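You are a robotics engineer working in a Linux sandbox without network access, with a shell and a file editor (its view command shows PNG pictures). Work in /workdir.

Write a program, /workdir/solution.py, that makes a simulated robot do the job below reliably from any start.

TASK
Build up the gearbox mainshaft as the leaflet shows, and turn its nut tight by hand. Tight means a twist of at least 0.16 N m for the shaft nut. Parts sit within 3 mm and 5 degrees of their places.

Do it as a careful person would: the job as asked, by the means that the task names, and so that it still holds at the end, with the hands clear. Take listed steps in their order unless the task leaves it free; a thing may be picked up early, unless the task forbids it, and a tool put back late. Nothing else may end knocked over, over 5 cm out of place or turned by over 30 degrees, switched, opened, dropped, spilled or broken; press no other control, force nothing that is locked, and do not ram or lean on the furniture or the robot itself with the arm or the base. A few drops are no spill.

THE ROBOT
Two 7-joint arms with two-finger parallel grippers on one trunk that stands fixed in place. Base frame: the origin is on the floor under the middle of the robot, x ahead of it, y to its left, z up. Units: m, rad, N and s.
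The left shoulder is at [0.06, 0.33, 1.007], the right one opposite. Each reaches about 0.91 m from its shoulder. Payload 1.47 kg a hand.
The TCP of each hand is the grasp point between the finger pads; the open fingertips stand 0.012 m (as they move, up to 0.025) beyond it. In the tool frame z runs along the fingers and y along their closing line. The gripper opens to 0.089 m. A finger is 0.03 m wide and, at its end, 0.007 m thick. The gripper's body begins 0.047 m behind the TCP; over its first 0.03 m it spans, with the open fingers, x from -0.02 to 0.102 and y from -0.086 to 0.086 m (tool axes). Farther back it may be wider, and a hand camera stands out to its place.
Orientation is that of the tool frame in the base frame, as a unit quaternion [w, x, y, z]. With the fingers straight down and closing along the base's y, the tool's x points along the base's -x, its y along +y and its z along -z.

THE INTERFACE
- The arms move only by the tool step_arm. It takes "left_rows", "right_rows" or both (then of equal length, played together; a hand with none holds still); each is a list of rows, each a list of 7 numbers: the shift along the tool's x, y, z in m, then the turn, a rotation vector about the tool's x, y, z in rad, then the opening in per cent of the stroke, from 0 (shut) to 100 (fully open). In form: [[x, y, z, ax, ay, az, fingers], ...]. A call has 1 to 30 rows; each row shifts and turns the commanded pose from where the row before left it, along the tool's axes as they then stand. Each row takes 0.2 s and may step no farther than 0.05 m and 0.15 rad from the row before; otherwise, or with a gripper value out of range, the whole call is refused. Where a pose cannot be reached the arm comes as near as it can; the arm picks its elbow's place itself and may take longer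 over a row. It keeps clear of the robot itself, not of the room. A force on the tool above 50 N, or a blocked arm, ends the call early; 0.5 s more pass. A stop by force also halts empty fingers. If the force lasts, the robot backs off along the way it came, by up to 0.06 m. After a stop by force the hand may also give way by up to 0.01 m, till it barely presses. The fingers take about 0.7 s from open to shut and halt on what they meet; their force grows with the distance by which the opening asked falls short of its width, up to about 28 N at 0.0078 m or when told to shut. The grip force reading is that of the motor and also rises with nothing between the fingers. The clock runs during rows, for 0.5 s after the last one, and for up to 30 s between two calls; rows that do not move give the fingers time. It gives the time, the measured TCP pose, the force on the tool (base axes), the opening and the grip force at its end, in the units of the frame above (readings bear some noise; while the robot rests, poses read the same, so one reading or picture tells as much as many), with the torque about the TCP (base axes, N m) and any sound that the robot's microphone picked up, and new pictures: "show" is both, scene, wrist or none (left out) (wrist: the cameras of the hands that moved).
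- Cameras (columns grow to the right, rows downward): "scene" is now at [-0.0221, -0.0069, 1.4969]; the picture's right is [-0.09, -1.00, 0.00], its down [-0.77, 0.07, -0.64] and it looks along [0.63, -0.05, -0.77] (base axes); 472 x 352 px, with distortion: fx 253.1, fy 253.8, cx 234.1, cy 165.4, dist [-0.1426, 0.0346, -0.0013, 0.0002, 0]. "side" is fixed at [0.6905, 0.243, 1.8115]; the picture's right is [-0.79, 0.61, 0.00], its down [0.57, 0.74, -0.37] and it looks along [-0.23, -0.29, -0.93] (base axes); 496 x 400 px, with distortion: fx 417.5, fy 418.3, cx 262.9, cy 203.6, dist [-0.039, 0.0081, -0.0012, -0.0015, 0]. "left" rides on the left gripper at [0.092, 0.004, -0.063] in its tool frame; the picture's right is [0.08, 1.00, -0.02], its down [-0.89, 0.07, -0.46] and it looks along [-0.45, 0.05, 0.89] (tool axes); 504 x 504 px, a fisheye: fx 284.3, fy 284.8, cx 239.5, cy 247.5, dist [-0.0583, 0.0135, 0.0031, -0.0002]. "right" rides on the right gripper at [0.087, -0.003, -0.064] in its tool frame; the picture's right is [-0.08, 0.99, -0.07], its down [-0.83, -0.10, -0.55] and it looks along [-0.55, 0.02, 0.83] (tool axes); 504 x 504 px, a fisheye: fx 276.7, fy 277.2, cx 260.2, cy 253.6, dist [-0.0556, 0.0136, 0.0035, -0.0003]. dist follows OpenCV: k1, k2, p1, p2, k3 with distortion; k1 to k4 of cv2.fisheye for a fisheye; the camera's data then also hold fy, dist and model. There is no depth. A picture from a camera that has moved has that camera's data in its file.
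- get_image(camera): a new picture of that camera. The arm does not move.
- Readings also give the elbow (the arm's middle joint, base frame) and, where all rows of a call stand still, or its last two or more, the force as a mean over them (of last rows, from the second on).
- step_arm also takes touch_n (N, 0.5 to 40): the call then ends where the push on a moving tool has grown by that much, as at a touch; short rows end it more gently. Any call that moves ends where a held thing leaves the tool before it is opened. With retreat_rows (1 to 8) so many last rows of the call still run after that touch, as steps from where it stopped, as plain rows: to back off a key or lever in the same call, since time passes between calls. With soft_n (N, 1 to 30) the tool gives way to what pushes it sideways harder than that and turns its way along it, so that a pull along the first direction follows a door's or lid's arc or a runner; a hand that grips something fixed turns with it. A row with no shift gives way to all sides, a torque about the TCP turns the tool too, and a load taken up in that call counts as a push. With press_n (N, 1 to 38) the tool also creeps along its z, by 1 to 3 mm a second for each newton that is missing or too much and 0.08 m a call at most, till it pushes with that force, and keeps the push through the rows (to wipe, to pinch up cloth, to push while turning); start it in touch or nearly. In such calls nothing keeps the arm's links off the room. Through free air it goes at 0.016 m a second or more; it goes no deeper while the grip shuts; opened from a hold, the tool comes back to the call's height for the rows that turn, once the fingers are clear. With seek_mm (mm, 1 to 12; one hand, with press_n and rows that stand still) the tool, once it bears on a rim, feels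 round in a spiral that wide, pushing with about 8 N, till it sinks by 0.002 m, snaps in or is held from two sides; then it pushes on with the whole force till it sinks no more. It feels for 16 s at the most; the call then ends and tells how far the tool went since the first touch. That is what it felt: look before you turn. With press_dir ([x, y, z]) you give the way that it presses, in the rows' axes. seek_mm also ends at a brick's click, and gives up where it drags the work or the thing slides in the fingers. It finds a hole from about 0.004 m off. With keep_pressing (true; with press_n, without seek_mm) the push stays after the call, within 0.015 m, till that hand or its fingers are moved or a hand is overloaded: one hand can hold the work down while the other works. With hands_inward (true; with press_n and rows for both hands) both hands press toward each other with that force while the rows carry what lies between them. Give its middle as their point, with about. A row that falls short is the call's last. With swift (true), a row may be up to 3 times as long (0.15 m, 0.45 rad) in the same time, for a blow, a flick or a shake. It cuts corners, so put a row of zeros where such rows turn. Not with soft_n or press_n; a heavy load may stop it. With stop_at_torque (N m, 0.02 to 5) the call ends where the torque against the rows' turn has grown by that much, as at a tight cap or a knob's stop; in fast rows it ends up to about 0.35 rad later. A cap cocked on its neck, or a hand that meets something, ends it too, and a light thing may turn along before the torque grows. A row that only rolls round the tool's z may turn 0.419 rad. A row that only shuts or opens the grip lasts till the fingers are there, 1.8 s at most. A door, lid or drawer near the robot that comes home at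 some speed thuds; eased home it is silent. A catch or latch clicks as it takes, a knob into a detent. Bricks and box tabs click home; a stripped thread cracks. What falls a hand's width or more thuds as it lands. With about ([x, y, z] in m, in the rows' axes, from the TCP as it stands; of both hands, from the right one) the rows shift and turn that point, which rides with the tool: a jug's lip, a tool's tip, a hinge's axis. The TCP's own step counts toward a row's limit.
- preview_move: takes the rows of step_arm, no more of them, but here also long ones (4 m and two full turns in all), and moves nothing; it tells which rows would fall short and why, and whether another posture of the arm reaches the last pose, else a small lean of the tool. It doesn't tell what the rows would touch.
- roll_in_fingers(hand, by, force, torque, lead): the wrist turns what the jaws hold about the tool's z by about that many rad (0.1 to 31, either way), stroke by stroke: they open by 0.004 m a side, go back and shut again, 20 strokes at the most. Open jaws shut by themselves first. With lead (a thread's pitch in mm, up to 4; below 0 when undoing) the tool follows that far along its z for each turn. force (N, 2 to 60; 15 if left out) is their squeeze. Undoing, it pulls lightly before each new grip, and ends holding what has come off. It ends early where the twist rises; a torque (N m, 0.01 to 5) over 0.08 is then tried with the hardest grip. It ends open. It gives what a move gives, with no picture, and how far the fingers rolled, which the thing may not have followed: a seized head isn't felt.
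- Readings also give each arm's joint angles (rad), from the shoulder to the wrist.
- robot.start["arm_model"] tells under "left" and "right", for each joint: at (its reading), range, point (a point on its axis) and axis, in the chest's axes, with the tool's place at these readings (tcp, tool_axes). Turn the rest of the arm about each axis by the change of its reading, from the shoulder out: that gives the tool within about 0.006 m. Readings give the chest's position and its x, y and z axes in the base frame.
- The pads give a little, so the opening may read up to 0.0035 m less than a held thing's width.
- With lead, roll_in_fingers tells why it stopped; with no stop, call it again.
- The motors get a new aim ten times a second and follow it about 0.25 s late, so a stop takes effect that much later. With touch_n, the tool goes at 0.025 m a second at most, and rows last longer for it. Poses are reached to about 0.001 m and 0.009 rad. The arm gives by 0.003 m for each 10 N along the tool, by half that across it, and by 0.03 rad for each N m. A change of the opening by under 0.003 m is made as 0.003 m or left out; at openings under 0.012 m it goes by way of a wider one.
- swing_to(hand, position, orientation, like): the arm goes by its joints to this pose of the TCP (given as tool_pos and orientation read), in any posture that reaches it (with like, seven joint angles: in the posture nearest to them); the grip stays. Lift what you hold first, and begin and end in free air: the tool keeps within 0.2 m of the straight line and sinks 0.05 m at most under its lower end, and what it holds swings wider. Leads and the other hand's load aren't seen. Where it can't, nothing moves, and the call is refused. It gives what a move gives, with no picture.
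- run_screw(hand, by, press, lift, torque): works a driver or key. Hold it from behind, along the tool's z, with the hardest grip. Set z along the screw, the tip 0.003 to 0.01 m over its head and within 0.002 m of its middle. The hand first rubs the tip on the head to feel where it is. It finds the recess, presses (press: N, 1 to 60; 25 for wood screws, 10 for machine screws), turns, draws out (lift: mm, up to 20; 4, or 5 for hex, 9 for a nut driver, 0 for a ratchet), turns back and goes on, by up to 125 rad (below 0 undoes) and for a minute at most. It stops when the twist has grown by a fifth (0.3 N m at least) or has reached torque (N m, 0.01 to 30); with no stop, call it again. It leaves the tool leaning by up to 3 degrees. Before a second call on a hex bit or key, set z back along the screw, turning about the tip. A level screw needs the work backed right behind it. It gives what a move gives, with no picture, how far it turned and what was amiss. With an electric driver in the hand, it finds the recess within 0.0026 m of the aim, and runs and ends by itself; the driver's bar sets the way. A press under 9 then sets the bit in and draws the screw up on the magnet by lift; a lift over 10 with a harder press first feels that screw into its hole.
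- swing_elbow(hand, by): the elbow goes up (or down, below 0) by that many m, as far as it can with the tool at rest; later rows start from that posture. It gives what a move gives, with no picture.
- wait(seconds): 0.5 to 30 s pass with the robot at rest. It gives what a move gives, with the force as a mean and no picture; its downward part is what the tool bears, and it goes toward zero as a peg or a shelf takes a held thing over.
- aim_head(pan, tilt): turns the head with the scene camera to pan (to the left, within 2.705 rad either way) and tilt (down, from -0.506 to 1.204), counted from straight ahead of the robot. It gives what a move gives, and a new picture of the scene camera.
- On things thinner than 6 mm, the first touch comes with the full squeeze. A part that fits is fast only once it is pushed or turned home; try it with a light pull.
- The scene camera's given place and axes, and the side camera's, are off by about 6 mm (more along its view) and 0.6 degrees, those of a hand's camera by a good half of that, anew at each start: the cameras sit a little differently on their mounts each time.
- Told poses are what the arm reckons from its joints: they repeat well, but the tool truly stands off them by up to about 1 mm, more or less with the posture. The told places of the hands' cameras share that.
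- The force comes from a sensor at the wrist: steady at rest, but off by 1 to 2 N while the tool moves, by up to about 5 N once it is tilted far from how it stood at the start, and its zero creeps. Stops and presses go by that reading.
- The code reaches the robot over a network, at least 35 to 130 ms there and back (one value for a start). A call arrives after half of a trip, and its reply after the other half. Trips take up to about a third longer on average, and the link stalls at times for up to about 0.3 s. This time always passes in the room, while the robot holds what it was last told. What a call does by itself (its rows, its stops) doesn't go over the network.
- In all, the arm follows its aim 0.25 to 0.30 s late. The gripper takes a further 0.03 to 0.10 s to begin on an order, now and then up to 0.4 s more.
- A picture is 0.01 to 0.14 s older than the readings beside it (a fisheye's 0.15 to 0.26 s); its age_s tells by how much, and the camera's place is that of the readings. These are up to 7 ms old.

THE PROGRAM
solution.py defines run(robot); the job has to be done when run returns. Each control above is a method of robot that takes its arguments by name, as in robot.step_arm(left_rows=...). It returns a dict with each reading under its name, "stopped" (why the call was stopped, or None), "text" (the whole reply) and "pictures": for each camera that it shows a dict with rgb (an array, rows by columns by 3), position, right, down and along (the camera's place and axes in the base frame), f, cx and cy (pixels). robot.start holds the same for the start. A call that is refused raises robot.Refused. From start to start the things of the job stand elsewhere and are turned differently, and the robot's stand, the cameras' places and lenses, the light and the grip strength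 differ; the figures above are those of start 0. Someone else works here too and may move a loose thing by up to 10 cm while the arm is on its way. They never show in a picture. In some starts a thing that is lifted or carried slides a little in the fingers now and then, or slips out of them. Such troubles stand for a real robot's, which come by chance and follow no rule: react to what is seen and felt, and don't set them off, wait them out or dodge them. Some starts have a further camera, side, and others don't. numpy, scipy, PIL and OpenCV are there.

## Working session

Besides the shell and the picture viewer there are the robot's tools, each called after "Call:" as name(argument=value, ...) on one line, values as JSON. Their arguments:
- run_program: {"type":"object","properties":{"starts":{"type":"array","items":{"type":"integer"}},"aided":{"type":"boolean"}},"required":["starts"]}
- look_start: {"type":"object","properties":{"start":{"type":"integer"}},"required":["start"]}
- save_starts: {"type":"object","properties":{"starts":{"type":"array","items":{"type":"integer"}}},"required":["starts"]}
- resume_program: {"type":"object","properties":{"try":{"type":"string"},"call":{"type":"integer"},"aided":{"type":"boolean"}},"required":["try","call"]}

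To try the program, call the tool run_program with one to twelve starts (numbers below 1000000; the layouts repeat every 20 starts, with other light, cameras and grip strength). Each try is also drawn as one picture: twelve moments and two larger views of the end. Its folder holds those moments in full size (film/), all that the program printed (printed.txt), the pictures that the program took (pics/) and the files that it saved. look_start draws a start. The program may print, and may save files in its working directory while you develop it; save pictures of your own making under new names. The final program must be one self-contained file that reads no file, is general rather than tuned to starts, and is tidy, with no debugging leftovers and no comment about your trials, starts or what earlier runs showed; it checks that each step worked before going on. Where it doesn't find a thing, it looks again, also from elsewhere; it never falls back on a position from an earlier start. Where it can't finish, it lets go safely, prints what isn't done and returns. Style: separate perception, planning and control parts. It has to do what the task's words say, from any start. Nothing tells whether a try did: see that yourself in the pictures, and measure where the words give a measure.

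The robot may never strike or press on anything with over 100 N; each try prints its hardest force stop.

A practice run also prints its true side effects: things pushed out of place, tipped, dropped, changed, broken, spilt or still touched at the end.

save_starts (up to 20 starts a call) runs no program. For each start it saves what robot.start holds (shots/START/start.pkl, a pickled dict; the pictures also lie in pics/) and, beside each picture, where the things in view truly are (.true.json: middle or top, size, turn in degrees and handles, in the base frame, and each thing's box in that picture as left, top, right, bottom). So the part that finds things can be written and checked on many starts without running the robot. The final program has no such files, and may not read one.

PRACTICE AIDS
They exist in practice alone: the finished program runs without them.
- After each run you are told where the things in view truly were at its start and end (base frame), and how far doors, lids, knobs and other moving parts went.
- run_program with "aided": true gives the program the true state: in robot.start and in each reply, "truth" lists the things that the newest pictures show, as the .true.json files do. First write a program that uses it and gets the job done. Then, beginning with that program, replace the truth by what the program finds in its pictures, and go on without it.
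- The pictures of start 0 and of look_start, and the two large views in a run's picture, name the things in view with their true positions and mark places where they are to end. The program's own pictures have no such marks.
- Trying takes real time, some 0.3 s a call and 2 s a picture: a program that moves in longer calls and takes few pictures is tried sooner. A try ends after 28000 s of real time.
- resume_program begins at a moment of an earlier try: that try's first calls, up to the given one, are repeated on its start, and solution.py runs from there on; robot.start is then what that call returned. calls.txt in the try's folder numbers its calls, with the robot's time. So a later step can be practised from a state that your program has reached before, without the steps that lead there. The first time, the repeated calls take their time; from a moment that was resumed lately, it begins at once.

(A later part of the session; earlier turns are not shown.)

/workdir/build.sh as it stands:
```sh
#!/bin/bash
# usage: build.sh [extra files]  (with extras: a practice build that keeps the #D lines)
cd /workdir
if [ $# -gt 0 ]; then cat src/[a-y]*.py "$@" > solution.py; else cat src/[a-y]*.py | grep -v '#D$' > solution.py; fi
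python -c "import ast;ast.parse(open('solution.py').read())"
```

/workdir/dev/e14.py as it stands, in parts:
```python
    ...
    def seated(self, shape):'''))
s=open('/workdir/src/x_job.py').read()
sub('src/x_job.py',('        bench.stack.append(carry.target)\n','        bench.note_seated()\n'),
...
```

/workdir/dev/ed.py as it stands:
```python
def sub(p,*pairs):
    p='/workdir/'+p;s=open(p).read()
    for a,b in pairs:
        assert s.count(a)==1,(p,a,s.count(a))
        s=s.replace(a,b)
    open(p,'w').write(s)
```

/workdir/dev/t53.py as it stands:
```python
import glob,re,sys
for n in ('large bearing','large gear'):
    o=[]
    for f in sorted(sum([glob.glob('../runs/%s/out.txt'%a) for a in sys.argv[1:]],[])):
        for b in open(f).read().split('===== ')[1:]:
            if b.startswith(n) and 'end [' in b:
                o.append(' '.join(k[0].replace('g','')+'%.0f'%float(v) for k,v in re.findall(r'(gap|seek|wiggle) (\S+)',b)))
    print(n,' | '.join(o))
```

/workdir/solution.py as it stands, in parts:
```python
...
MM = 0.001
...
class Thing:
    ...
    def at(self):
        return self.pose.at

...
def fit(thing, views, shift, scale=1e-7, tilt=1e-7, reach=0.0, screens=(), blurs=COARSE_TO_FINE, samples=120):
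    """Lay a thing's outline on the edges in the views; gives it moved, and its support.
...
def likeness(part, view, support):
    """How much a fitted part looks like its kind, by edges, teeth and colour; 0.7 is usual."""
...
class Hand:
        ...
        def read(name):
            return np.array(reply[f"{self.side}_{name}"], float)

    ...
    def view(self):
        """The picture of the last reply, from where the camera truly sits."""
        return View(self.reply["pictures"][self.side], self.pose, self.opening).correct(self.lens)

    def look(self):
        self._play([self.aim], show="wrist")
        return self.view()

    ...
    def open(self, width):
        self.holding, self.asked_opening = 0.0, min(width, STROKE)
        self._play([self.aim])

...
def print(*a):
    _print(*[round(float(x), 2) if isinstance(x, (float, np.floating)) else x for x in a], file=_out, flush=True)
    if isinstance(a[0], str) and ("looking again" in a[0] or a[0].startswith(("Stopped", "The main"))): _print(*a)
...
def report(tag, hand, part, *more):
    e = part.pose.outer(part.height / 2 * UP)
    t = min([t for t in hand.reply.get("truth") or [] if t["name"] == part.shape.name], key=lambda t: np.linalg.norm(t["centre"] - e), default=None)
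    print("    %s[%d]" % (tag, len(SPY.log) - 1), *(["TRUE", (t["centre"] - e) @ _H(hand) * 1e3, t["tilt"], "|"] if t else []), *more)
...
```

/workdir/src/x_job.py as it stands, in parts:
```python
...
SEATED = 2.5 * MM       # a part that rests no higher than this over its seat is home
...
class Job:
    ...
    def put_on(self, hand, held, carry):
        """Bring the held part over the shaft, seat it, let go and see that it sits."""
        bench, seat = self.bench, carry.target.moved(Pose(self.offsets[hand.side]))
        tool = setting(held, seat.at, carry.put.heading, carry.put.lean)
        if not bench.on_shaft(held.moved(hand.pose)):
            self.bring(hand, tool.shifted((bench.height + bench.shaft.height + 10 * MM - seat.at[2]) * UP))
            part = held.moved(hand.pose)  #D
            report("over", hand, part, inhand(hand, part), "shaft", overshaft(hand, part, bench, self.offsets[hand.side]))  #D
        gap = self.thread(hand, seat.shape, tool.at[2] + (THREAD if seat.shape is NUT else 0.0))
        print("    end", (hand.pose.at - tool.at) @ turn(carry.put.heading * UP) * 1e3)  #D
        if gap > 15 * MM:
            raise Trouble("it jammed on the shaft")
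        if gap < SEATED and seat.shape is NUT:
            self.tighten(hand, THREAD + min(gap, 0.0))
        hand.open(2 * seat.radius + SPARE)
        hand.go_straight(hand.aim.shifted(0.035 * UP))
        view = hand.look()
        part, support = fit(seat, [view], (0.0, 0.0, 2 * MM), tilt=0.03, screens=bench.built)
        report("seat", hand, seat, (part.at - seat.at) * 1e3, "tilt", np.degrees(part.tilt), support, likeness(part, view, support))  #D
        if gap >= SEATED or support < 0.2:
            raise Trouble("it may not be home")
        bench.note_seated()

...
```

```bash
cd /workdir && cat src/c_fit.py src/d_find.py src/e_cal.py
```

```text
def fit(thing, views, shift, scale=1e-7, tilt=1e-7, reach=0.0, screens=(), blurs=COARSE_TO_FINE, samples=120):
    """Lay a thing's outline on the edges in the views; gives it moved, and its support.

    shift, scale and tilt say how far off it may be after a level search as wide as reach.
    screens are things that may cover it.
    """
    outlines, hinges = [], thing.pose.axes.T[:2]
    for view in views:
        points, tangents = thing.outline(view.eye.at)
        seen = view.shows(points, screens)
        if seen.mean() > 0.25:
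            outlines.append((view, points[seen] - thing.at, view.edge_directions(points, tangents)[seen],
                             seen.mean() / np.sum((view.eye.at - thing.at) ** 2)))
    if not outlines:
        return thing, 0.0

    def score(trials, blur):
        maps = turn(trials[:, 4:] @ hinges).transpose(0, 2, 1) * (1 + trials[:, 3, None, None])
        return np.average([view.support(thing.at + trials[:, None, :3] + points @ maps, directions, blur).mean(1)
                           for view, points, directions, _ in outlines], 0, [o[-1] for o in outlines])

    spread = [*np.maximum(shift, 1e-7), scale, tilt, tilt]
    guesses = ground_plan(np.zeros(3), (reach + 1e-7,) * 2, 1.15 * MM * blurs[0]).reshape(-1, 3) @ np.eye(3, 6)
    best, support = maximise(score, guesses[score(guesses, blurs[0]).argmax()], spread, blurs, samples)
    pose = Pose(thing.at + best[:3], turn(best[4:] @ hinges) @ thing.pose.axes)
    return Thing(thing.shape, pose, thing.scale * (1 + best[3])), support


def find_plate(views, near):
    """Pose of the stand's base plate, its x axis pointing away from the robot."""
    grid = ground_plan(near, (0.12, 0.12), MM)
    mask = (cv2.blur(blueness(views, grid), (3, 3)) > 0.15).astype(np.uint8)
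    patches = cv2.findContours(cv2.morphologyEx(mask, cv2.MORPH_OPEN, np.ones((7, 7))),
                               cv2.RETR_EXTERNAL, cv2.CHAIN_APPROX_NONE)[0]
    if not patches:
        return None
    (column, row), _, angle = cv2.minAreaRect(max(patches, key=cv2.contourArea))
    return Pose(grid[round(row), round(column)], turn(np.radians((45 - angle) % 90 - 45) * UP))


def find_leaflet(views, plate):
    """Points all over the bright sheet that leans behind the stand."""
    slope = np.array([np.cos(LEAFLET_SLOPE), 0.0, np.sin(LEAFLET_SLOPE)])
    corners = [(0.1, 1, 0), (0, 1, 0), (0, 0, 0), (0, -1, 0), (0.1, -1, 0)]
    border, tangents = straight_edges(list(zip(corners, corners[1:])))
    inward = np.cross(UP, tangents)

    def on_sheet(trials, spots, inset=(0.0, 0.0)):
        x, y, skew, half_width = trials.T[..., None]
        up, across = spots[:, 0] + inset[0], spots[:, 1] * half_width + inset[1]
        return plate.outer(np.stack([x + skew * across, y + across, 0 * across], -1) + up[:, None] * slope)

    guess = np.array([0.11, 0.0, 0.0, 0.21])
    seen = [view.shows(on_sheet(guess[None], border)) for view in views]

    def score(trials, blur):
        inside, outside = (on_sheet(trials, border, way * blur * 4 * MM * inward.T) for way in (1, -1))
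        return sum((np.clip((view.colours(inside) - view.colours(outside))[..., 0], -0.5, 0.5) * shown).mean(1)
                   for view, shown in zip(views, seen))

    best = maximise(score, guess, [0.03, 0.04, 0.06, 0.02], (8, 8, 5, 5) + COARSE_TO_FINE)[0]
    spots = np.array(list(itertools.product(np.arange(0, 1.6 * best[3], 12 * MM), np.linspace(-1.02, 1.02, 40))))
    return on_sheet(best[None], spots)[0]


def edge_plan(views, bench):
    """A ground plan of the bench, with the doubled direction and the strength of the edges on it."""
    grid = bench.plate.outer(ground_plan([0.02, 0.0, 13 * MM], (0.27, 0.58), CELL))
    direction, strength, weights = 0.0, 0.0, 1e-6
    for view in views:
        weight = view.shows(grid, bench.built) / np.linalg.norm(grid - view.eye.at, axis=-1) ** 6
        weight = cv2.erode(weight, np.ones((5, 5)))
        slopes = doubled_slopes(view.colours(grid))
        slopes = weight * slopes / (abs(slopes) + 0.15 ** 2)
        direction, strength, weights = direction + slopes, strength + abs(slopes), weights + weight
    return grid, direction / weights, strength / weights


def peaks(grid, values, least, bench):
    """Places on the open bench where the values of a ground plan peak."""
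    tops = grid[(values == cv2.dilate(values, np.ones((15, 15)))) & (values > least)]
    return [Pose(top).at_height(bench.height).at for top in tops if bench.inland(top) > 5 * MM
            and apart(top, bench.leaflet).min() > 10 * MM and apart(top, bench.shaft.at) > 35 * MM]


def round_spots(views, bench):
    """Places on the bench that edges run round, as they do round a part's bore."""
    grid, direction, _ = edge_plan(views, bench)
    around = ground_plan(CELL * np.array([0.5, 0.5, 0]), (11.5 * CELL,) * 2, CELL) @ [1j, 1, 0]
    kernel = np.exp(2j * np.angle(around)) * (abs(abs(around) - 14 * MM) < 7 * MM)
    roundness = sum(cv2.filter2D(part(direction), -1, part(kernel)) for part in (np.real, np.imag))
    return peaks(grid, cv2.GaussianBlur(roundness, (0, 0), 1.0) / np.count_nonzero(kernel), 0.19, bench)


def busy_spots(views, bench):
    """Places on the bench with many edges of any direction."""
    grid, _, strength = edge_plan(views, bench)
    return peaks(grid, cv2.GaussianBlur(strength, (0, 0), 6.0), 0.38, bench)


def best_views(part, views, bench, count):
    """The views that show a part largest, the best last, each with a measure of that."""
    sizes = [view.shows(part.skin(), bench.built).mean() ** 2 / np.linalg.norm(view.eye.at - part.at) for view in views]
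    return [(views[i], sizes[i]) for i in np.argsort(sizes)[-count:]]


def likeness(part, view, support):
    """How much a fitted part looks like its kind, by edges, teeth and colour; 0.7 is usual."""
    shape = part.shape

    def along(radius, height, count):
        return view.colours(part.pose.outer(part.scale * circle(radius, height, count)[0]))

    face = along((shape.bore + shape.drums[-1, 0]) / 2, shape.height, 24)
    around = along(shape.radius + 20 * MM, 0.0, 24)
    tint = np.median((face - np.median(around, 0)) @ [[0.75, 1], [-1, 0], [0.25, -1]], 0)
    off_colour = max(0.0, np.linalg.norm(np.clip(tint, -0.5, 0.6) - shape.tint) - 0.15)
    if shape.teeth:
        power = abs(np.fft.rfft(along(*shape.pitch_circle, 192).mean(1))) ** 2
        support = (support + power[shape.teeth - 1:shape.teeth + 2].sum() / (power[5:].sum() + 10)) / 2
    return support - off_colour


def identify(guess, views, bench):
    """The part fitted near its guessed place in the two best views, and its likeness there."""
    ratings = []
    for view, size in best_views(guess, views, bench, 2):
        part, support = fit(guess, [view], (MM, MM, 0), reach=18 * MM, screens=bench.built, blurs=FINE, samples=60)
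        ratings.append((likeness(part, view, support), size ** 2 + 1e-9))
    rating, weight = np.transpose(ratings)
    return part, np.average(rating, weights=weight)


def find_loose(views, bench):
    """The wanted parts that lie on the bench."""
    def best_face(shape, spot):
        return max((identify(Thing(face, Pose(spot), bench.shaft.scale), views, bench) for face in faces(shape)),
                   key=by_rating)

    table = [[best_face(shape, spot) for shape in bench.wanted] for spot in round_spots(views, bench)]
    ratings = np.array([[rating for _, rating in row] for row in table]).reshape(-1, len(bench.wanted))
    pairs = zip(*linear_sum_assignment(np.maximum(ratings, ALIKE), maximize=True))
    return [table[spot][shape][0] for spot, shape in pairs if ratings[spot, shape] > ALIKE]


def find_threaded(views, bench):
    """The next part, if it sits anywhere on the shaft."""
    views = [view for view in views if apart(view.tool.at, bench.shaft.at) < 0.1]
    seat = bench.seated(bench.wanted[0])
    rises = np.arange(0.0, bench.height + bench.shaft.height - seat.at[2], 5 * MM)
    fits = [fit(seat.moved(Pose(rise * UP)), views, (MM, MM, 2 * MM), tilt=0.03, screens=bench.built) for rise in rises]
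    rated = [(part, np.median([likeness(part, view, support) for view in views])) for part, support in fits
             if support > ALIKE / 2 and part.at[2] > seat.at[2] - 3.5 * MM]
    for part, rating in sorted(rated, key=by_rating)[-1:]: print("    threaded?", (part.at - seat.at) * 1e3, rating)  #D
    return [part for part, rating in sorted(rated, key=by_rating) if rating > ALIKE][-1:]


def rests(shape, spot, scale):
    """Poses in which a part may rest at a spot: level, on something, leaning or on its edge."""
    for face, (tilt, count, rises) in itertools.product(faces(shape), RESTS):
        for heading, rise in itertools.product(np.arange(count) * 2 * np.pi / count, rises):
            part = Thing(face, Pose(np.zeros(3), turn(heading * UP) @ turn([0.0, tilt, 0.0])), scale)
            yield part.moved(Pose(spot - [*part.middle[:2], part.lowest - rise * MM]))


def fit_freely(shape, spot, views, bench):
    """The part in whatever pose it rests near a spot, and how well that fits."""
    def refine(guess):
        shift = np.array([2, 2, 0 if guess.on_edge else 2]) * MM
        part, support = fit(guess, views, shift, tilt=0.12, screens=bench.built)
        rating = 0.0 if bench.sunk(part) else (support + max(likeness(part, view, support) for view in views)) / 2
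        return (replace(part, pose=Pose(part.at)) if part.tilt < LEVEL else part), rating

    views = [view for view, _ in best_views(Thing(shape, Pose(spot)), views, bench, 4)]
    rough = [fit(guess, views, (MM, MM, 0), reach=18 * MM, screens=bench.built, blurs=(2.0,), samples=16)
             for guess in rests(shape, spot, bench.shaft.scale)]
    likely = [guess for guess, _ in sorted(rough, key=by_rating) if not bench.sunk(guess)][-5:]
    return max(map(refine, likely), key=by_rating, default=(rough[0][0], 0.0))


def find_fallen(views, bench):
    """The next part, if it rests anywhere among the others but not flat on the bench."""
    taken = [thing.at for thing in bench.loose + bench.built]
    spots = [spot for spot in round_spots(views, bench) + busy_spots(views, bench) if apart(spot, taken).min() > 3 * MM]
    fits = sorted((fit_freely(bench.wanted[0], spot, views, bench) for spot in spots), key=by_rating)
    for part, rating in fits[-3:]: print("      free", bench.plate.inner(part.middle) * 1e3, "tilt", round(np.degrees(part.tilt)), "low", round((part.lowest - bench.height) * 1e3), round(rating, 2), "taken", round(apart(part.middle, taken).min() * 1e3))  #D
    return [part for part, rating in fits if rating > ALIKE / 2 and apart(part.middle, taken).min() > 6 * MM][-1:]


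def find_wanted(views, bench):
    """The wanted parts on the bench, with a check whether the next one truly lies flat."""
    def checked(part):
        free, rating = fit_freely(bench.wanted[0], part.at, views, bench)
        return free if rating > ALIKE and bench.raised(free) else part

    return [checked(part) if bench.is_next(part) else part for part in find_loose(views, bench)]


def find_bench(views, near):
    """The stand, the leaflet and the parts, at their true height and size; None if unclear."""
    plate = find_plate(views, near)
    if plate is None:
        return None
    shaft, support = fit(Thing(SHAFT, Pose(plate.at).at_height(BENCH_HEIGHT)), views, np.array([4, 4, 7]) * MM,
                         scale=0.02, blurs=(6, 6, 4, 4) + COARSE_TO_FINE, samples=300)
    plate = Pose(shaft.at, plate.axes)
    bench = Bench(plate, find_leaflet(views, plate), shaft)
    parts = [fit(part, views, (MM, MM, 2 * MM), screens=[shaft])[0] for part in find_loose(views, bench)]
    print("bench", shaft.at * 1e3, shaft.scale, support, np.array([p.at[2] for p in parts]) * 1e3)  #D
    if support < 0.2 or len(parts) < 3:
        return None
    height = np.median([part.at[2] for part in parts])
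    shaft = fit(replace(shaft, pose=shaft.pose.at_height(height)), views, (MM, MM, 0), scale=0.01)[0]
    return Bench(Pose(shaft.at, plate.axes), bench.leaflet, shaft,
                 [Thing(part.shape, part.pose.at_height(height), shaft.scale) for part in parts])


def shaft_offset(views, bench):
    """How far off its known place one hand sees the shaft's end; each arm errs a little."""
    return fit(replace(bench.shaft, shape=SHAFT_END), views, np.full(3, 1.5 * MM))[0].at - bench.shaft.at


def turn_lens(lens, views, bench):
    """Turn a hand's camera about its fingertips till its sightings of each thing meet."""
    sightings = []
    for thing in [*bench.loose, replace(bench.shaft, shape=SHAFT_END)]:
        mark, screens = 0.85 * thing.height * UP, [] if bench.on_shaft(thing) else bench.built
        fits = [(view, *fit(thing, [view], (MM, MM, 0), reach=6 * MM, screens=screens, blurs=2 * FINE, samples=60))
                for view in views if view.shows(thing.skin(), screens).mean() > 0.9
                and np.linalg.norm(view.eye.at - thing.at) < 0.5]
        rays = [(view.eye, unit(view.eye.inner(seen.at + mark))) for view, seen, support in fits if support > 0.25]
        if len(rays) > 1:
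            sightings.append(rays)
    tips = views[0].eye.inner(views[0].tool.at)

    def about_tips(twist):
        return Pose(tips - turn(twist) @ tips, turn(twist))

    def misses(twist):
        errors = [0.2 * twist]
        for rays in sightings:
            eyes = np.array([(eye @ about_tips(twist)).at for eye, _ in rays])
            lines = np.array([eye.axes @ turn(twist) @ ray for eye, ray in rays])
            across = np.eye(3) - lines[:, :, None] * lines[:, None]
            meeting = np.linalg.solve(across.sum(0), np.einsum("nij,nj->i", across, eyes))
            errors.append((unit(meeting - eyes) - lines).ravel())
        return np.concatenate(errors)

    twist = least_squares(misses, np.zeros(3), loss="cauchy", f_scale=0.003).x
    return shift_lens(lens @ about_tips(twist), views[::2])
```

```bash
cd /workdir && cat src/m_plan.py; cd dev; python t53.py '029*' | cut -c1-200
```

```text
# ======================================================================================
# Planning
# ======================================================================================

CRUISE = 0.215          # TCP height over the bench that clears the shaft with any part held
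SPARE = 14 * MM         # how much wider than a part the fingers open for it
DRAG = 60 * MM          # how far a part is shoved out of a bad place
HEADINGS = np.arange(-np.pi, np.pi, np.pi / 18)
LEANS = (0.0, 0.3, 0.67)
TOPPLE = -1.3           # the lean that tips a part, taken at full lean, past its edge
EASY_JOINTS = np.array([(-2.8, 2.8), (-1.8, 1.8), (-2.8, 2.8), (0.65, 2.75), (-2.0, 2.0), (0.3, 2.9), (-2.85, 2.85)])


class Arm:
    """Kinematics of one arm: which ways it can go, and in how easy a posture."""

    def __init__(self, start, side):
        model = start["arm_model"][side]
        chest = Pose(np.array(start["chest position"]), np.array(start["chest axes"]).T)
        self.side, self.sign = side, SIDES[side]
        self.zero, self.limits = np.array(model["at"]), np.array(model["range"])
        self.pivots = chest.outer(model["point"])
        self.hinges = unit(np.array(model["axis"]) @ chest.axes.T)
        self.tool = chest @ Pose(np.array(model["tcp"]), np.array(model["tool_axes"]).T)
        self.home = Pose(np.array([0.34, 0.55 * self.sign, 1.06]), attitude(1.3 * self.sign))
        self.home_joints = self.follow(np.array([[-0.5, -0.4, 0.0, 2.1, 0.0, 1.3, -2.4]]), [[self.home] * 6])[0][0]

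    def _forward(self, joints):
        turns = turn((self.hinges * (joints - self.zero)[..., None]).reshape(-1, 3))
        axes, shift, pivots, hinges = np.eye(3)[None], np.zeros((len(joints), 3)), [], []
        for pivot, hinge, step in zip(self.pivots, self.hinges, turns.reshape(-1, 7, 3, 3).swapaxes(0, 1)):
            pivots.append(axes @ pivot + shift)
            axes = axes @ step
            hinges.append(axes @ hinge)
            shift = pivots[-1] - axes @ pivot
        return axes @ self.tool.at + shift, axes @ self.tool.axes, np.stack(pivots, 1), np.stack(hinges, 1)

    def follow(self, joints, ways, bench=None):
        """Joints at the ends of equally long ways, and the least margin met on each, in rad."""
        joints, ease = np.broadcast_to(joints, (len(ways), 7)), np.inf
        for poses in zip(*ways):
            places, attitudes = np.array([p.at for p in poses]), np.array([p.axes for p in poses])
            for _ in range(3):
                at, axes, pivots, hinges = self._forward(joints)
                error = np.hstack([places - at, turn_vector(attitudes @ axes.swapaxes(1, 2))])
                rates = np.dstack([np.cross(hinges, at[:, None] - pivots), hinges])
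                step = rates @ np.linalg.solve(rates.swapaxes(1, 2) @ rates + 1e-5 * np.eye(6), error[..., None])
                joints = joints + np.clip(step[..., 0], -0.5, 0.5)
            margins = np.minimum(joints - EASY_JOINTS[:, 0], EASY_JOINTS[:, 1] - joints).min(1)
            off_shoulder = 5 * (apart(pivots[:, 5], pivots[:, 0]) - 0.18)
            off_other_arm = 3 * (0.27 + self.sign * np.array([at[:, 1], pivots[:, 5, 1]])).min(0)
            arrived = np.where(np.linalg.norm(error, axis=1) < 0.005, 1.0, -1.0)
            ease = np.minimum(ease, np.min([margins, off_shoulder, off_other_arm, arrived], 0))
            if bench:
                forearm = pivots[:, 5:6] + self.sign * FOREARM @ hinges[:, 4:6]
                ease = np.minimum(ease, 4 * (bench.headroom(forearm).min(1) - 0.07))
        return joints, ease

    def _bearing(self, pose):
        """Heading and lean; the heading counts from the last joint's gap, facing the shoulder."""
        heading = np.arctan2(-pose.axes[0, 1], pose.axes[1, 1])
        outward = azimuth(pose.at - self.pivots[0])
        return (outward + (heading - outward) % (self.sign * 2 * np.pi),
                np.arctan2(-pose.axes[2, 0], -pose.axes[2, 2]))

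    def across(self, start, goal, count=None):
        """Poses on the straight way, with the wrist turning the way round that it can."""
        ends = np.array([[*pose.at, *self._bearing(pose)] for pose in (start, goal)])
        change = ends[1] - ends[0]
        count = count or int(max(np.linalg.norm(change[:3]) / 0.03, np.linalg.norm(change[3:]) / 0.13)) + 1
        return [Pose(row[:3], attitude(*row[3:])) for row in np.linspace(*ends, count + 1)[1:]]


def vantage(arm, joints, start, spot, twist, lean):
    """A pose for a look at the bench: at the spot, or as near to it as the arm gets with ease."""
    outward = unit((spot - arm.pivots[0]) * [1, 1, 0])
    axes = attitude(azimuth(outward) + arm.sign * twist, lean)
    poses = [Pose(spot - retreat * outward, axes) for retreat in np.arange(0.0, 0.3, 0.02)]
    ease = arm.follow(joints, [arm.across(start, pose, 14) for pose in poses])[1]
    return poses[np.argmax(np.minimum(ease, 0.05).round(2))]


def poke(place, heading, lean, opening, offset):
    """The tool's pose with the fingers' lowest corner at an offset (ahead, left, up) from a place."""
    axes = attitude(heading, lean)
    return Pose(place + turn(heading * UP) @ offset - axes @ [np.copysign(PAD, lean), 0.0, finger_reach(opening)], axes)


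def grasp(part, heading, lean):
    """The tool's pose that holds a part.  At full lean the shaft passes in front of the palm."""
    depth = min(0.6 * part.height, 9 * MM)
    past_palm = 16.5 * MM + 35 * MM * np.cos(lean) - (PALM + finger_reach(2 * part.radius - MM)) * np.sin(lean)
    ahead = np.interp(lean, LEANS, [PAD, depth, max(past_palm, 0.65 * depth)])
    return poke(part.at, heading, lean, 2 * part.radius - MM, [-ahead, 0.0, part.shape.hold])


def hook(part, way, heading, lean):
    """The tool's pose with the shut fingers in a part's bore, or behind it if it stands on its edge."""
    if part.on_edge:
        behind = part.middle - (part.height / 2 + PAD + 8 * MM) * unit(way)
        return poke(behind, heading, lean, 0.0, [-PAD, 0.0, 0.55 * part.radius])
    return poke(part.pose.outer(part.height * UP), heading, lean, 0.0, -3 * MM * UP)


def setting(held, spot, heading, lean):
    """The tool's pose that stands a held part, at whatever tilt it then has, on a spot."""
    tool = Pose(np.zeros(3), attitude(heading, lean))
    part = held.moved(tool)
    return tool.shifted(spot - [*part.at[:2], part.lowest])


def clearance(tool, opening, obstacles):
    """Least distance between the hand and any of the points, counted up to 20 mm."""
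    boxes = np.vstack([hand_boxes(min(opening, STROKE)), FITTINGS])
    points = tool.inner(obstacles)
    points = points[((points > boxes.min((0, 1)) - 20 * MM) & (points < boxes.max((0, 1)) + 20 * MM)).all(1), None]
    outside = np.maximum(np.maximum(boxes[:, 0] - points, points - boxes[:, 1]), 0.0)
    return np.linalg.norm(outside, axis=-1).min(initial=20 * MM)


@dataclass(frozen=True)
class Stance:
    """A way for a hand to stand at a place, with its pose and joints straight above."""
    heading: float
    lean: float
    tool: Pose
    above: Pose
    joints: np.ndarray
    cost: float


@dataclass(frozen=True)
class Carry:
    """How one hand brings a part to its target: held, or dragged over the bench."""
    side: str
    pick: Stance
    put: Stance
    target: Thing
    cost: float
    dragged: bool = False


def strain(ease):
    return max(0.0, 1 - ease / 0.15)


def easy_stances(arm, bench, pose_for, lean, opening, obstacles):
    """The best few stances among pose_for(heading, lean): roomy, near and easy on the joints."""
    tools = [pose_for(heading, lean) for heading in HEADINGS]
    options = [(heading, tool, tool.at_height(bench.height + CRUISE), room) for heading, tool in zip(HEADINGS, tools)
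               if (room := clearance(tool, opening, obstacles)) > 2.5 * MM and not bench.has_failed(tool)]
    if not options:
        return []
    joints, ease = arm.follow(arm.home_joints, [arm.across(arm.home, above, 14) for _, _, above, _ in options], bench)
    descents = [arm.across(above, tool, 4) for _, tool, above, _ in options]
    ease = np.minimum(ease, arm.follow(joints, descents, bench)[1])
    stances = [Stance(heading, lean, tool, above, angles,
                      max(0.0, 1 - room / (10 * MM)) + strain(margin) + 0.05 * abs(angles[6] - arm.home_joints[6])
                      + max(0.0, apart(tool.at, arm.pivots[0]) - 0.55))
               for (heading, tool, above, room), angles, margin in zip(options, joints, ease) if margin > 0]
    return sorted(stances, key=lambda stance: stance.cost)[:8]


def join_stances(arm, bench, pairs, target):
    """The carries between those pairs of stances that the arm can go."""
    if not pairs:
        return []
    ways = [arm.across(pick.above, put.above, 14) + arm.across(put.above, put.tool, 4) for pick, put in pairs]
    joints, ease = arm.follow([pick.joints for pick, _ in pairs], ways, bench)
    return [Carry(arm.side, pick, put, target,
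                  abs(pick.lean) + pick.cost + put.cost + strain(margin) + 0.1 * abs(angles[6] - pick.joints[6]))
            for (pick, put), angles, margin in zip(pairs, joints, ease) if margin > 0]


def cheapest(carries):
    return min(carries, key=lambda carry: carry.cost, default=None)


def plan_carry(arms, bench, part, target, topple=False):
    """The best way to bring a part to its target in one grip; None if there is none.

    With topple it arrives on its edge, tilted so far that it falls onto its other face.
    """
    onto_shaft = bench.on_shaft(target)
    opening, obstacles = 2 * part.radius + SPARE, bench.obstacles(without=part)
    on_axis = (apart(obstacles, target.at) < 45 * MM) & onto_shaft
    leans = LEANS[-1:] if topple else LEANS[:1] if onto_shaft and part.shape is NUT else LEANS
    carries = []
    for lean, arm in itertools.product(leans, arms):
        if any(carry.cost < lean for carry in carries):
            break
        held = part.moved(grasp(part, 0.0, lean).inverse())
        harmless = on_axis & ((obstacles[:, 2] < target.at[2] + 5 * MM) | (lean == LEANS[-1]))
        puts = easy_stances(arm, bench, functools.partial(setting, held, target.at), TOPPLE if topple else lean,
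                            opening, obstacles[~harmless])
        if bench.on_shaft(part):
            carries += join_stances(arm, bench, list(zip(puts, puts)), target)
        elif puts:
            picks = easy_stances(arm, bench, functools.partial(grasp, part), lean, opening, obstacles)
            carries += join_stances(arm, bench, list(itertools.product(picks, puts)), target)
    return cheapest(carries)


def free_spots(bench, part):
    """Places on the bench where the part could lie, the roomiest and most central first."""
    spots = bench.plate.outer(ground_plan([-0.04, 0.0, 0.0], (0.075, 0.33), 0.03).reshape(-1, 3))
    room = bench.room(spots, part)
    order = np.argsort(0.1 * abs(spots[:, 1]) - np.minimum(room, 0.06))
    return [Thing(part.shape, Pose(spots[i]), part.scale) for i in order if room[i] > 15 * MM]


def plan_rest(arm, bench, held, lean):
    """The tool's pose that puts a held part back on the bench; None if there is none."""
    for spot in free_spots(bench, held):
        for stance in easy_stances(arm, bench, functools.partial(setting, held, spot.at), lean,
                                   2 * held.radius + SPARE, bench.obstacles()):
            return stance.tool
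    return None


def plan_drag(arms, bench, part):
    """The best way to shove a part to where it has more room; one on its edge falls over by that."""
    start, ways, leans = Pose(part.middle).at_height(bench.height).at, circle(DRAG, 0.0, 24)[0], (0.55, -0.55)
    if part.on_edge:
        ways, leans = np.outer([DRAG, -DRAG], unit(part.pose.axes[:, 2] * [1, 1, 0])), (0.0,)
    ways = ways[bench.inland(start + ways) > 35 * MM]
    room = np.minimum(bench.room(start + np.linspace(0.2 * ways, ways, 5), part), 30 * MM)
    for way in ways[np.argsort(-room.mean(0) - room.min(0), kind="stable")]:
        swept = (bench.obstacles(without=part) - np.linspace(0, way, 4)[:, None]).reshape(-1, 3)
        drags = []
        for arm, lean in itertools.product(arms, leans):
            pairs = [(stance, replace(stance, tool=stance.tool.shifted(way), above=stance.above.shifted(way),
                                      cost=part.on_edge * abs(np.sin(2 * (stance.heading - azimuth(way))))))
                     for stance in easy_stances(arm, bench, functools.partial(hook, part, way), lean, 0.0, swept)]
            drags += join_stances(arm, bench, pairs, Thing(part.shape, Pose(start + way), part.scale))
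        if drag := cheapest(drags):
            return replace(drag, cost=drag.cost + 5, dragged=True)
    return None


def plan_step(arms, bench, part):
    """The part's next move: to the shaft, onto its right face, or to a better place for these."""
    def direct(bench, part):
        if part.shape is part.shape.upright:
            return plan_carry(arms, bench, part, bench.seated(part.shape))
        return next(filter(None, (plan_carry(arms, bench, part, spot, topple=True)
                                  for spot in free_spots(bench, part)[:12:2])), None)

    def relay():
        rest = replace(bench, loose=[other for other in bench.loose if other is not part])
        for spot in free_spots(bench, part)[:24:2]:
            carry = plan_carry(arms, bench, part, spot)
            if carry and direct(rest, spot):
                return replace(carry, cost=carry.cost + 2)
        return None

    if bench.on_shaft(part):
        return direct(bench, part)
    return part.tilt < LEVEL and (direct(bench, part) or relay()) or plan_drag(arms, bench, part)


large bearing 93 92 s15 8 -0 w-1 | 46 6 6 s6 w5 5 s5 w4 | 91 90 90 s18 1 w0 | -0 w-1 | -0 w-1 | 73 68 -0 w-2 | -0 w-1 | 92 -0 w-1 | -0 w-1 | -0 w-1
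large gear 14 0 w-0 | 67 59 3 3 s3 w2 | 69 69 s-0 w-0 | 66 66 s2 w1 | 1 w-0 | -0 w-1 | 61 11 1 w0 | 78 -0 w-1 | -0 w-1 | 79 79 s65 65 s-0 w-0
```

```bash
cd /workdir && cp -r src dev/src_backup_029 && ./build.sh && wc -l solution.py && awk 'length>120{print FILENAME": "FNR": "length}' solution.py; grep -n 'print(\|SPY\|report(\|truth\|open(' solution.py; python - <<'E'
import ast,re,collections
s=open('solution.py').read()
t=ast.parse(s)
names=set()
for n in ast.walk(t):
    if isinstance(n,(ast.FunctionDef,ast.ClassDef)): names.add(n.name)
    if isinstance(n,ast.Name) and isinstance(n.ctx,ast.Store): names.add(n.id)
    if isinstance(n,ast.Attribute) and isinstance(n.ctx,ast.Store): names.add(n.attr)
    if isinstance(n,ast.alias): names.add((n.asname or n.name))
loads=collections.Counter()
for n in ast.walk(t):
    if isinstance(n,ast.Name) and isinstance(n.ctx,ast.Load): loads[n.id]+=1
    if isinstance(n,ast.Attribute) and isinstance(n.ctx,ast.Load): loads[n.attr]+=1
print([n for n in names if not loads[n]])
for f in ast.walk(t):
    if isinstance(f,ast.FunctionDef):
        st={n.id for n in ast.walk(f) if isinstance(n,ast.Name) and isinstance(n.ctx,ast.Store)}|{a.arg for a in f.args.args}
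        ld={n.id for n in ast.walk(f) if isinstance(n,ast.Name) and isinstance(n.ctx,ast.Load)}
        if st-ld-{'_','self'}: print(f.name,st-ld-{'_','self'})
E
```

```text
1449 solution.py
1170:    def open(self, width):
1356:        hand.open(2 * seat.radius + SPARE)
1368:        hand.open(2 * held.radius + SPARE)
1412:                hand.open(2 * part.radius + SPARE)
1439:                print(f"{name}: {trouble}; looking again")
1446:        print("The mainshaft is built up and its nut is tight.")
1449:        print(f"Stopped: {trouble}. Not done: {', '.join(shape.name for shape in wanted)}.")
['_', 'limits', 'run', '__init__', '__matmul__']
put_on {'part'}
```

```bash
cd /workdir && cat dev/tr.py | head -20; grep -h "seat " runs/029_*/out.txt | head -12; cat dev/debug.py | head -60
```

```text
import glob,sys,re
for f in sorted(glob.glob('/workdir/runs/%s/out.txt'%sys.argv[1])):
    n=0
    for blk in open(f).read().split('===== ')[1:]:
        if re.search(sys.argv[2],blk):
            n+=1
            if n<=int((sys.argv[3:] or [2])[0]): print('##',f.split('/')[3],'\n'.join(l[:150] for l in blk.strip().split('\n')))


# ---- practice wrapper
import pickle as _pk, traceback as _tb, time as _tm
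class _Spy:
    def __init__(s, robot):
        s._r = robot; s.start = robot.start; s.Refused = robot.Refused; s.log = [("start", {}, robot.start)]
    def __getattr__(s, name):
        f = getattr(s._r, name)
        def g(**kw):
            r = f(**kw); s.log.append((name, kw, r))
            if r.get("stopped") and "as much as was asked" not in r["stopped"]: print("      [%d %.0fs] %s" % (len(s.log) - 1, r.get("clock", 0), r["stopped"][:110]), r.get("fingers rolled", ""))
            elif "fingers rolled" in r: print("      [%d] rolled" % (len(s.log) - 1), r["fingers rolled"])
            if "sound" in r["text"] or "heard" in r["text"]: print("      [%d]" % (len(s.log) - 1), [l for l in r["text"].split("\n") if "sound" in l or "heard" in l])
            return r
        return g
_run = run
_out = open("out.txt", "w"); _print = print
def print(*a):
    _print(*[round(float(x), 2) if isinstance(x, (float, np.floating)) else x for x in a], file=_out, flush=True)
    if isinstance(a[0], str) and ("looking again" in a[0] or a[0].startswith(("Stopped", "The main"))): _print(*a)
np.set_printoptions(precision=1, suppress=True, linewidth=170)
def _H(hand): return turn(hand.arm._bearing(hand.pose)[0] * UP)
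def report(tag, hand, part, *more):
    e = part.pose.outer(part.height / 2 * UP)
    t = min([t for t in hand.reply.get("truth") or [] if t["name"] == part.shape.name], key=lambda t: np.linalg.norm(t["centre"] - e), default=None)
    print("    %s[%d]" % (tag, len(SPY.log) - 1), *(["TRUE", (t["centre"] - e) @ _H(hand) * 1e3, t["tilt"], "|"] if t else []), *more)
def inhand(hand, part):
    v = hand.look(); a, s = fit(part, [v], np.full(3, 1.5 * MM), tilt=0.03)
    return "inhand %s %s %.2f" % ((a.at - part.at) @ _H(hand) * 1e3, np.degrees(turn_vector(a.pose.axes @ part.pose.axes.T) @ _H(hand))[:2], s)
def overshaft(hand, part, bench, off):
    sh = replace(bench.shaft, shape=SHAFT_END, pose=bench.shaft.pose.shifted(off)); a, s = fit(sh, [hand.view()], (MM, MM, 0), screens=[part, *bench.stack])
    return "%s %.2f" % ((a.at - sh.at) @ _H(hand) * 1e3, s)
def run(robot):
    global SPY
    SPY = _Spy(robot)
    try: _run(SPY)
    except Exception: _print(_tb.format_exc()[-900:])
    print("calls", len(SPY.log), "clock", [l[2]["clock"] for l in SPY.log if "clock" in l[2]][-1], "cpu", round(_tm.process_time()))
    _pk.dump(SPY.log, open("log.pkl", "wb"))
```

```bash
cd /workdir && ls runs/029_start236; python - <<'E'
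import glob,re,numpy as np,collections
rows=collections.defaultdict(list)
for f in sorted(glob.glob('runs/02[59]_*/out.txt')):
    for blk in open(f).read().split('===== ')[1:]:
        name=' '.join(blk.split()[:2])
        for l in blk.split('\n'):
            if l.strip().startswith('seat['):
                r=l.split('|')[-1] if '|' in l else l.split(']',1)[1]
                v=[float(x) for x in re.findall(r'-?\d+\.?\d*',r)]
                rows[name].append(v)
np.set_printoptions(precision=2,suppress=True,linewidth=170)
for k,v in rows.items():
    v=np.array(v); print(k,len(v),'z',np.percentile(v[:,2],[0,10,50,90,100]),'tilt',np.percentile(v[:,3],[50,90,100]),'sup',np.percentile(v[:,4],[0,10,50]),'like',np.percentile(v[:,5],[0,10,50]))
E
grep -h "threaded?\|nut travel" runs/029_*/out.txt
```

```text
calls.txt
film
film.png
log.pkl
out.txt
pics
printed.txt
solution.py
large bearing 20 z [-1.1  -0.91 -0.3   0.22  0.6 ] tilt [0.66 1.08 2.68] sup [0.46 0.49 0.56] like [0.45 0.48 0.55]
large gear 20 z [-1.5  -0.9  -0.6   0.03  1.1 ] tilt [0.92 1.52 3.79] sup [0.3  0.32 0.38] like [0.26 0.32 0.39]
synchro ring 39 z [-2.8  -1.64 -0.8   0.12  1.  ] tilt [1.4  4.21 7.14] sup [0.35 0.38 0.46] like [0.33 0.38 0.46]
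synchro hub 20 z [-1.6  -0.91 -0.7  -0.5   0.  ] tilt [0.68 1.43 2.19] sup [0.35 0.41 0.46] like [0.35 0.38 0.46]
medium gear 20 z [-1.   -0.9  -0.35  1.01  1.3 ] tilt [1.12 1.97 2.37] sup [0.34 0.36 0.42] like [0.38 0.4  0.47]
bronze spacer 20 z [-1.1  -0.82 -0.2   0.72  1.6 ] tilt [2.62 3.53 6.04] sup [0.43 0.47 0.57] like [0.36 0.47 0.57]
small gear 19 z [-1.7  -1.54 -0.6   0.26  2.2 ] tilt [1.59 2.05 3.68] sup [0.36 0.39 0.41] like [0.35 0.35 0.48]
small bearing 19 z [-1.3  -1.2  -0.6  -0.06  1.  ] tilt [1.37 2.15 4.68] sup [0.5  0.5  0.57] like [0.32 0.39 0.57]
shaft nut 19 z [-3.   -0.96  0.    0.7   1.2 ] tilt [4.5  6.83 8.21] sup [0.33 0.36 0.38] like [0.35 0.5  0.58]
      nut travel left 0.5
    threaded? [ 0.8 -0.5 -0.5] 0.54
      nut travel left -0.2
      nut travel left -0.0
      nut travel left -0.0
      nut travel left -0.2
      nut travel left -0.2
      nut travel left 0.0
      nut travel left -0.8
      nut travel left -0.0
      nut travel left 0.1
```

```bash
cd /workdir/dev && cat > e15.py <<'E'
from ed import sub
sub('src/x_job.py',
("""        view = hand.look()
        part, support = fit(seat, [view], (0.0, 0.0, 2 * MM), tilt=0.03, screens=bench.built)
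        report("seat", hand, seat, (part.at - seat.at) * 1e3, "tilt", np.degrees(part.tilt), support, likeness(part, view, support))  #D
        if gap >= SEATED or support < 0.2:
""","""        part, support = fit(seat, [hand.look()], (0.0, 0.0, 2 * MM), tilt=0.03, screens=bench.built)
        report("seat", hand, seat, (part.at - seat.at) * 1e3, "tilt", np.degrees(part.tilt), support, likeness(part, hand.view(), support))  #D
        if gap >= SEATED or support < 0.2 or part.at[2] - seat.at[2] > SEATED + MM:
"""))
sub('src/m_plan.py',
("""        self.zero, self.limits = np.array(model["at"]), np.array(model["range"])
""","""        self.zero = np.array(model["at"])
"""))
E
python e15.py; cd ..; ./build.sh; tail -25 solution.py | head -5
```

```text
    def build(self):
        self.explore()
        attempts = collections.Counter()
        while self.bench.wanted:
```

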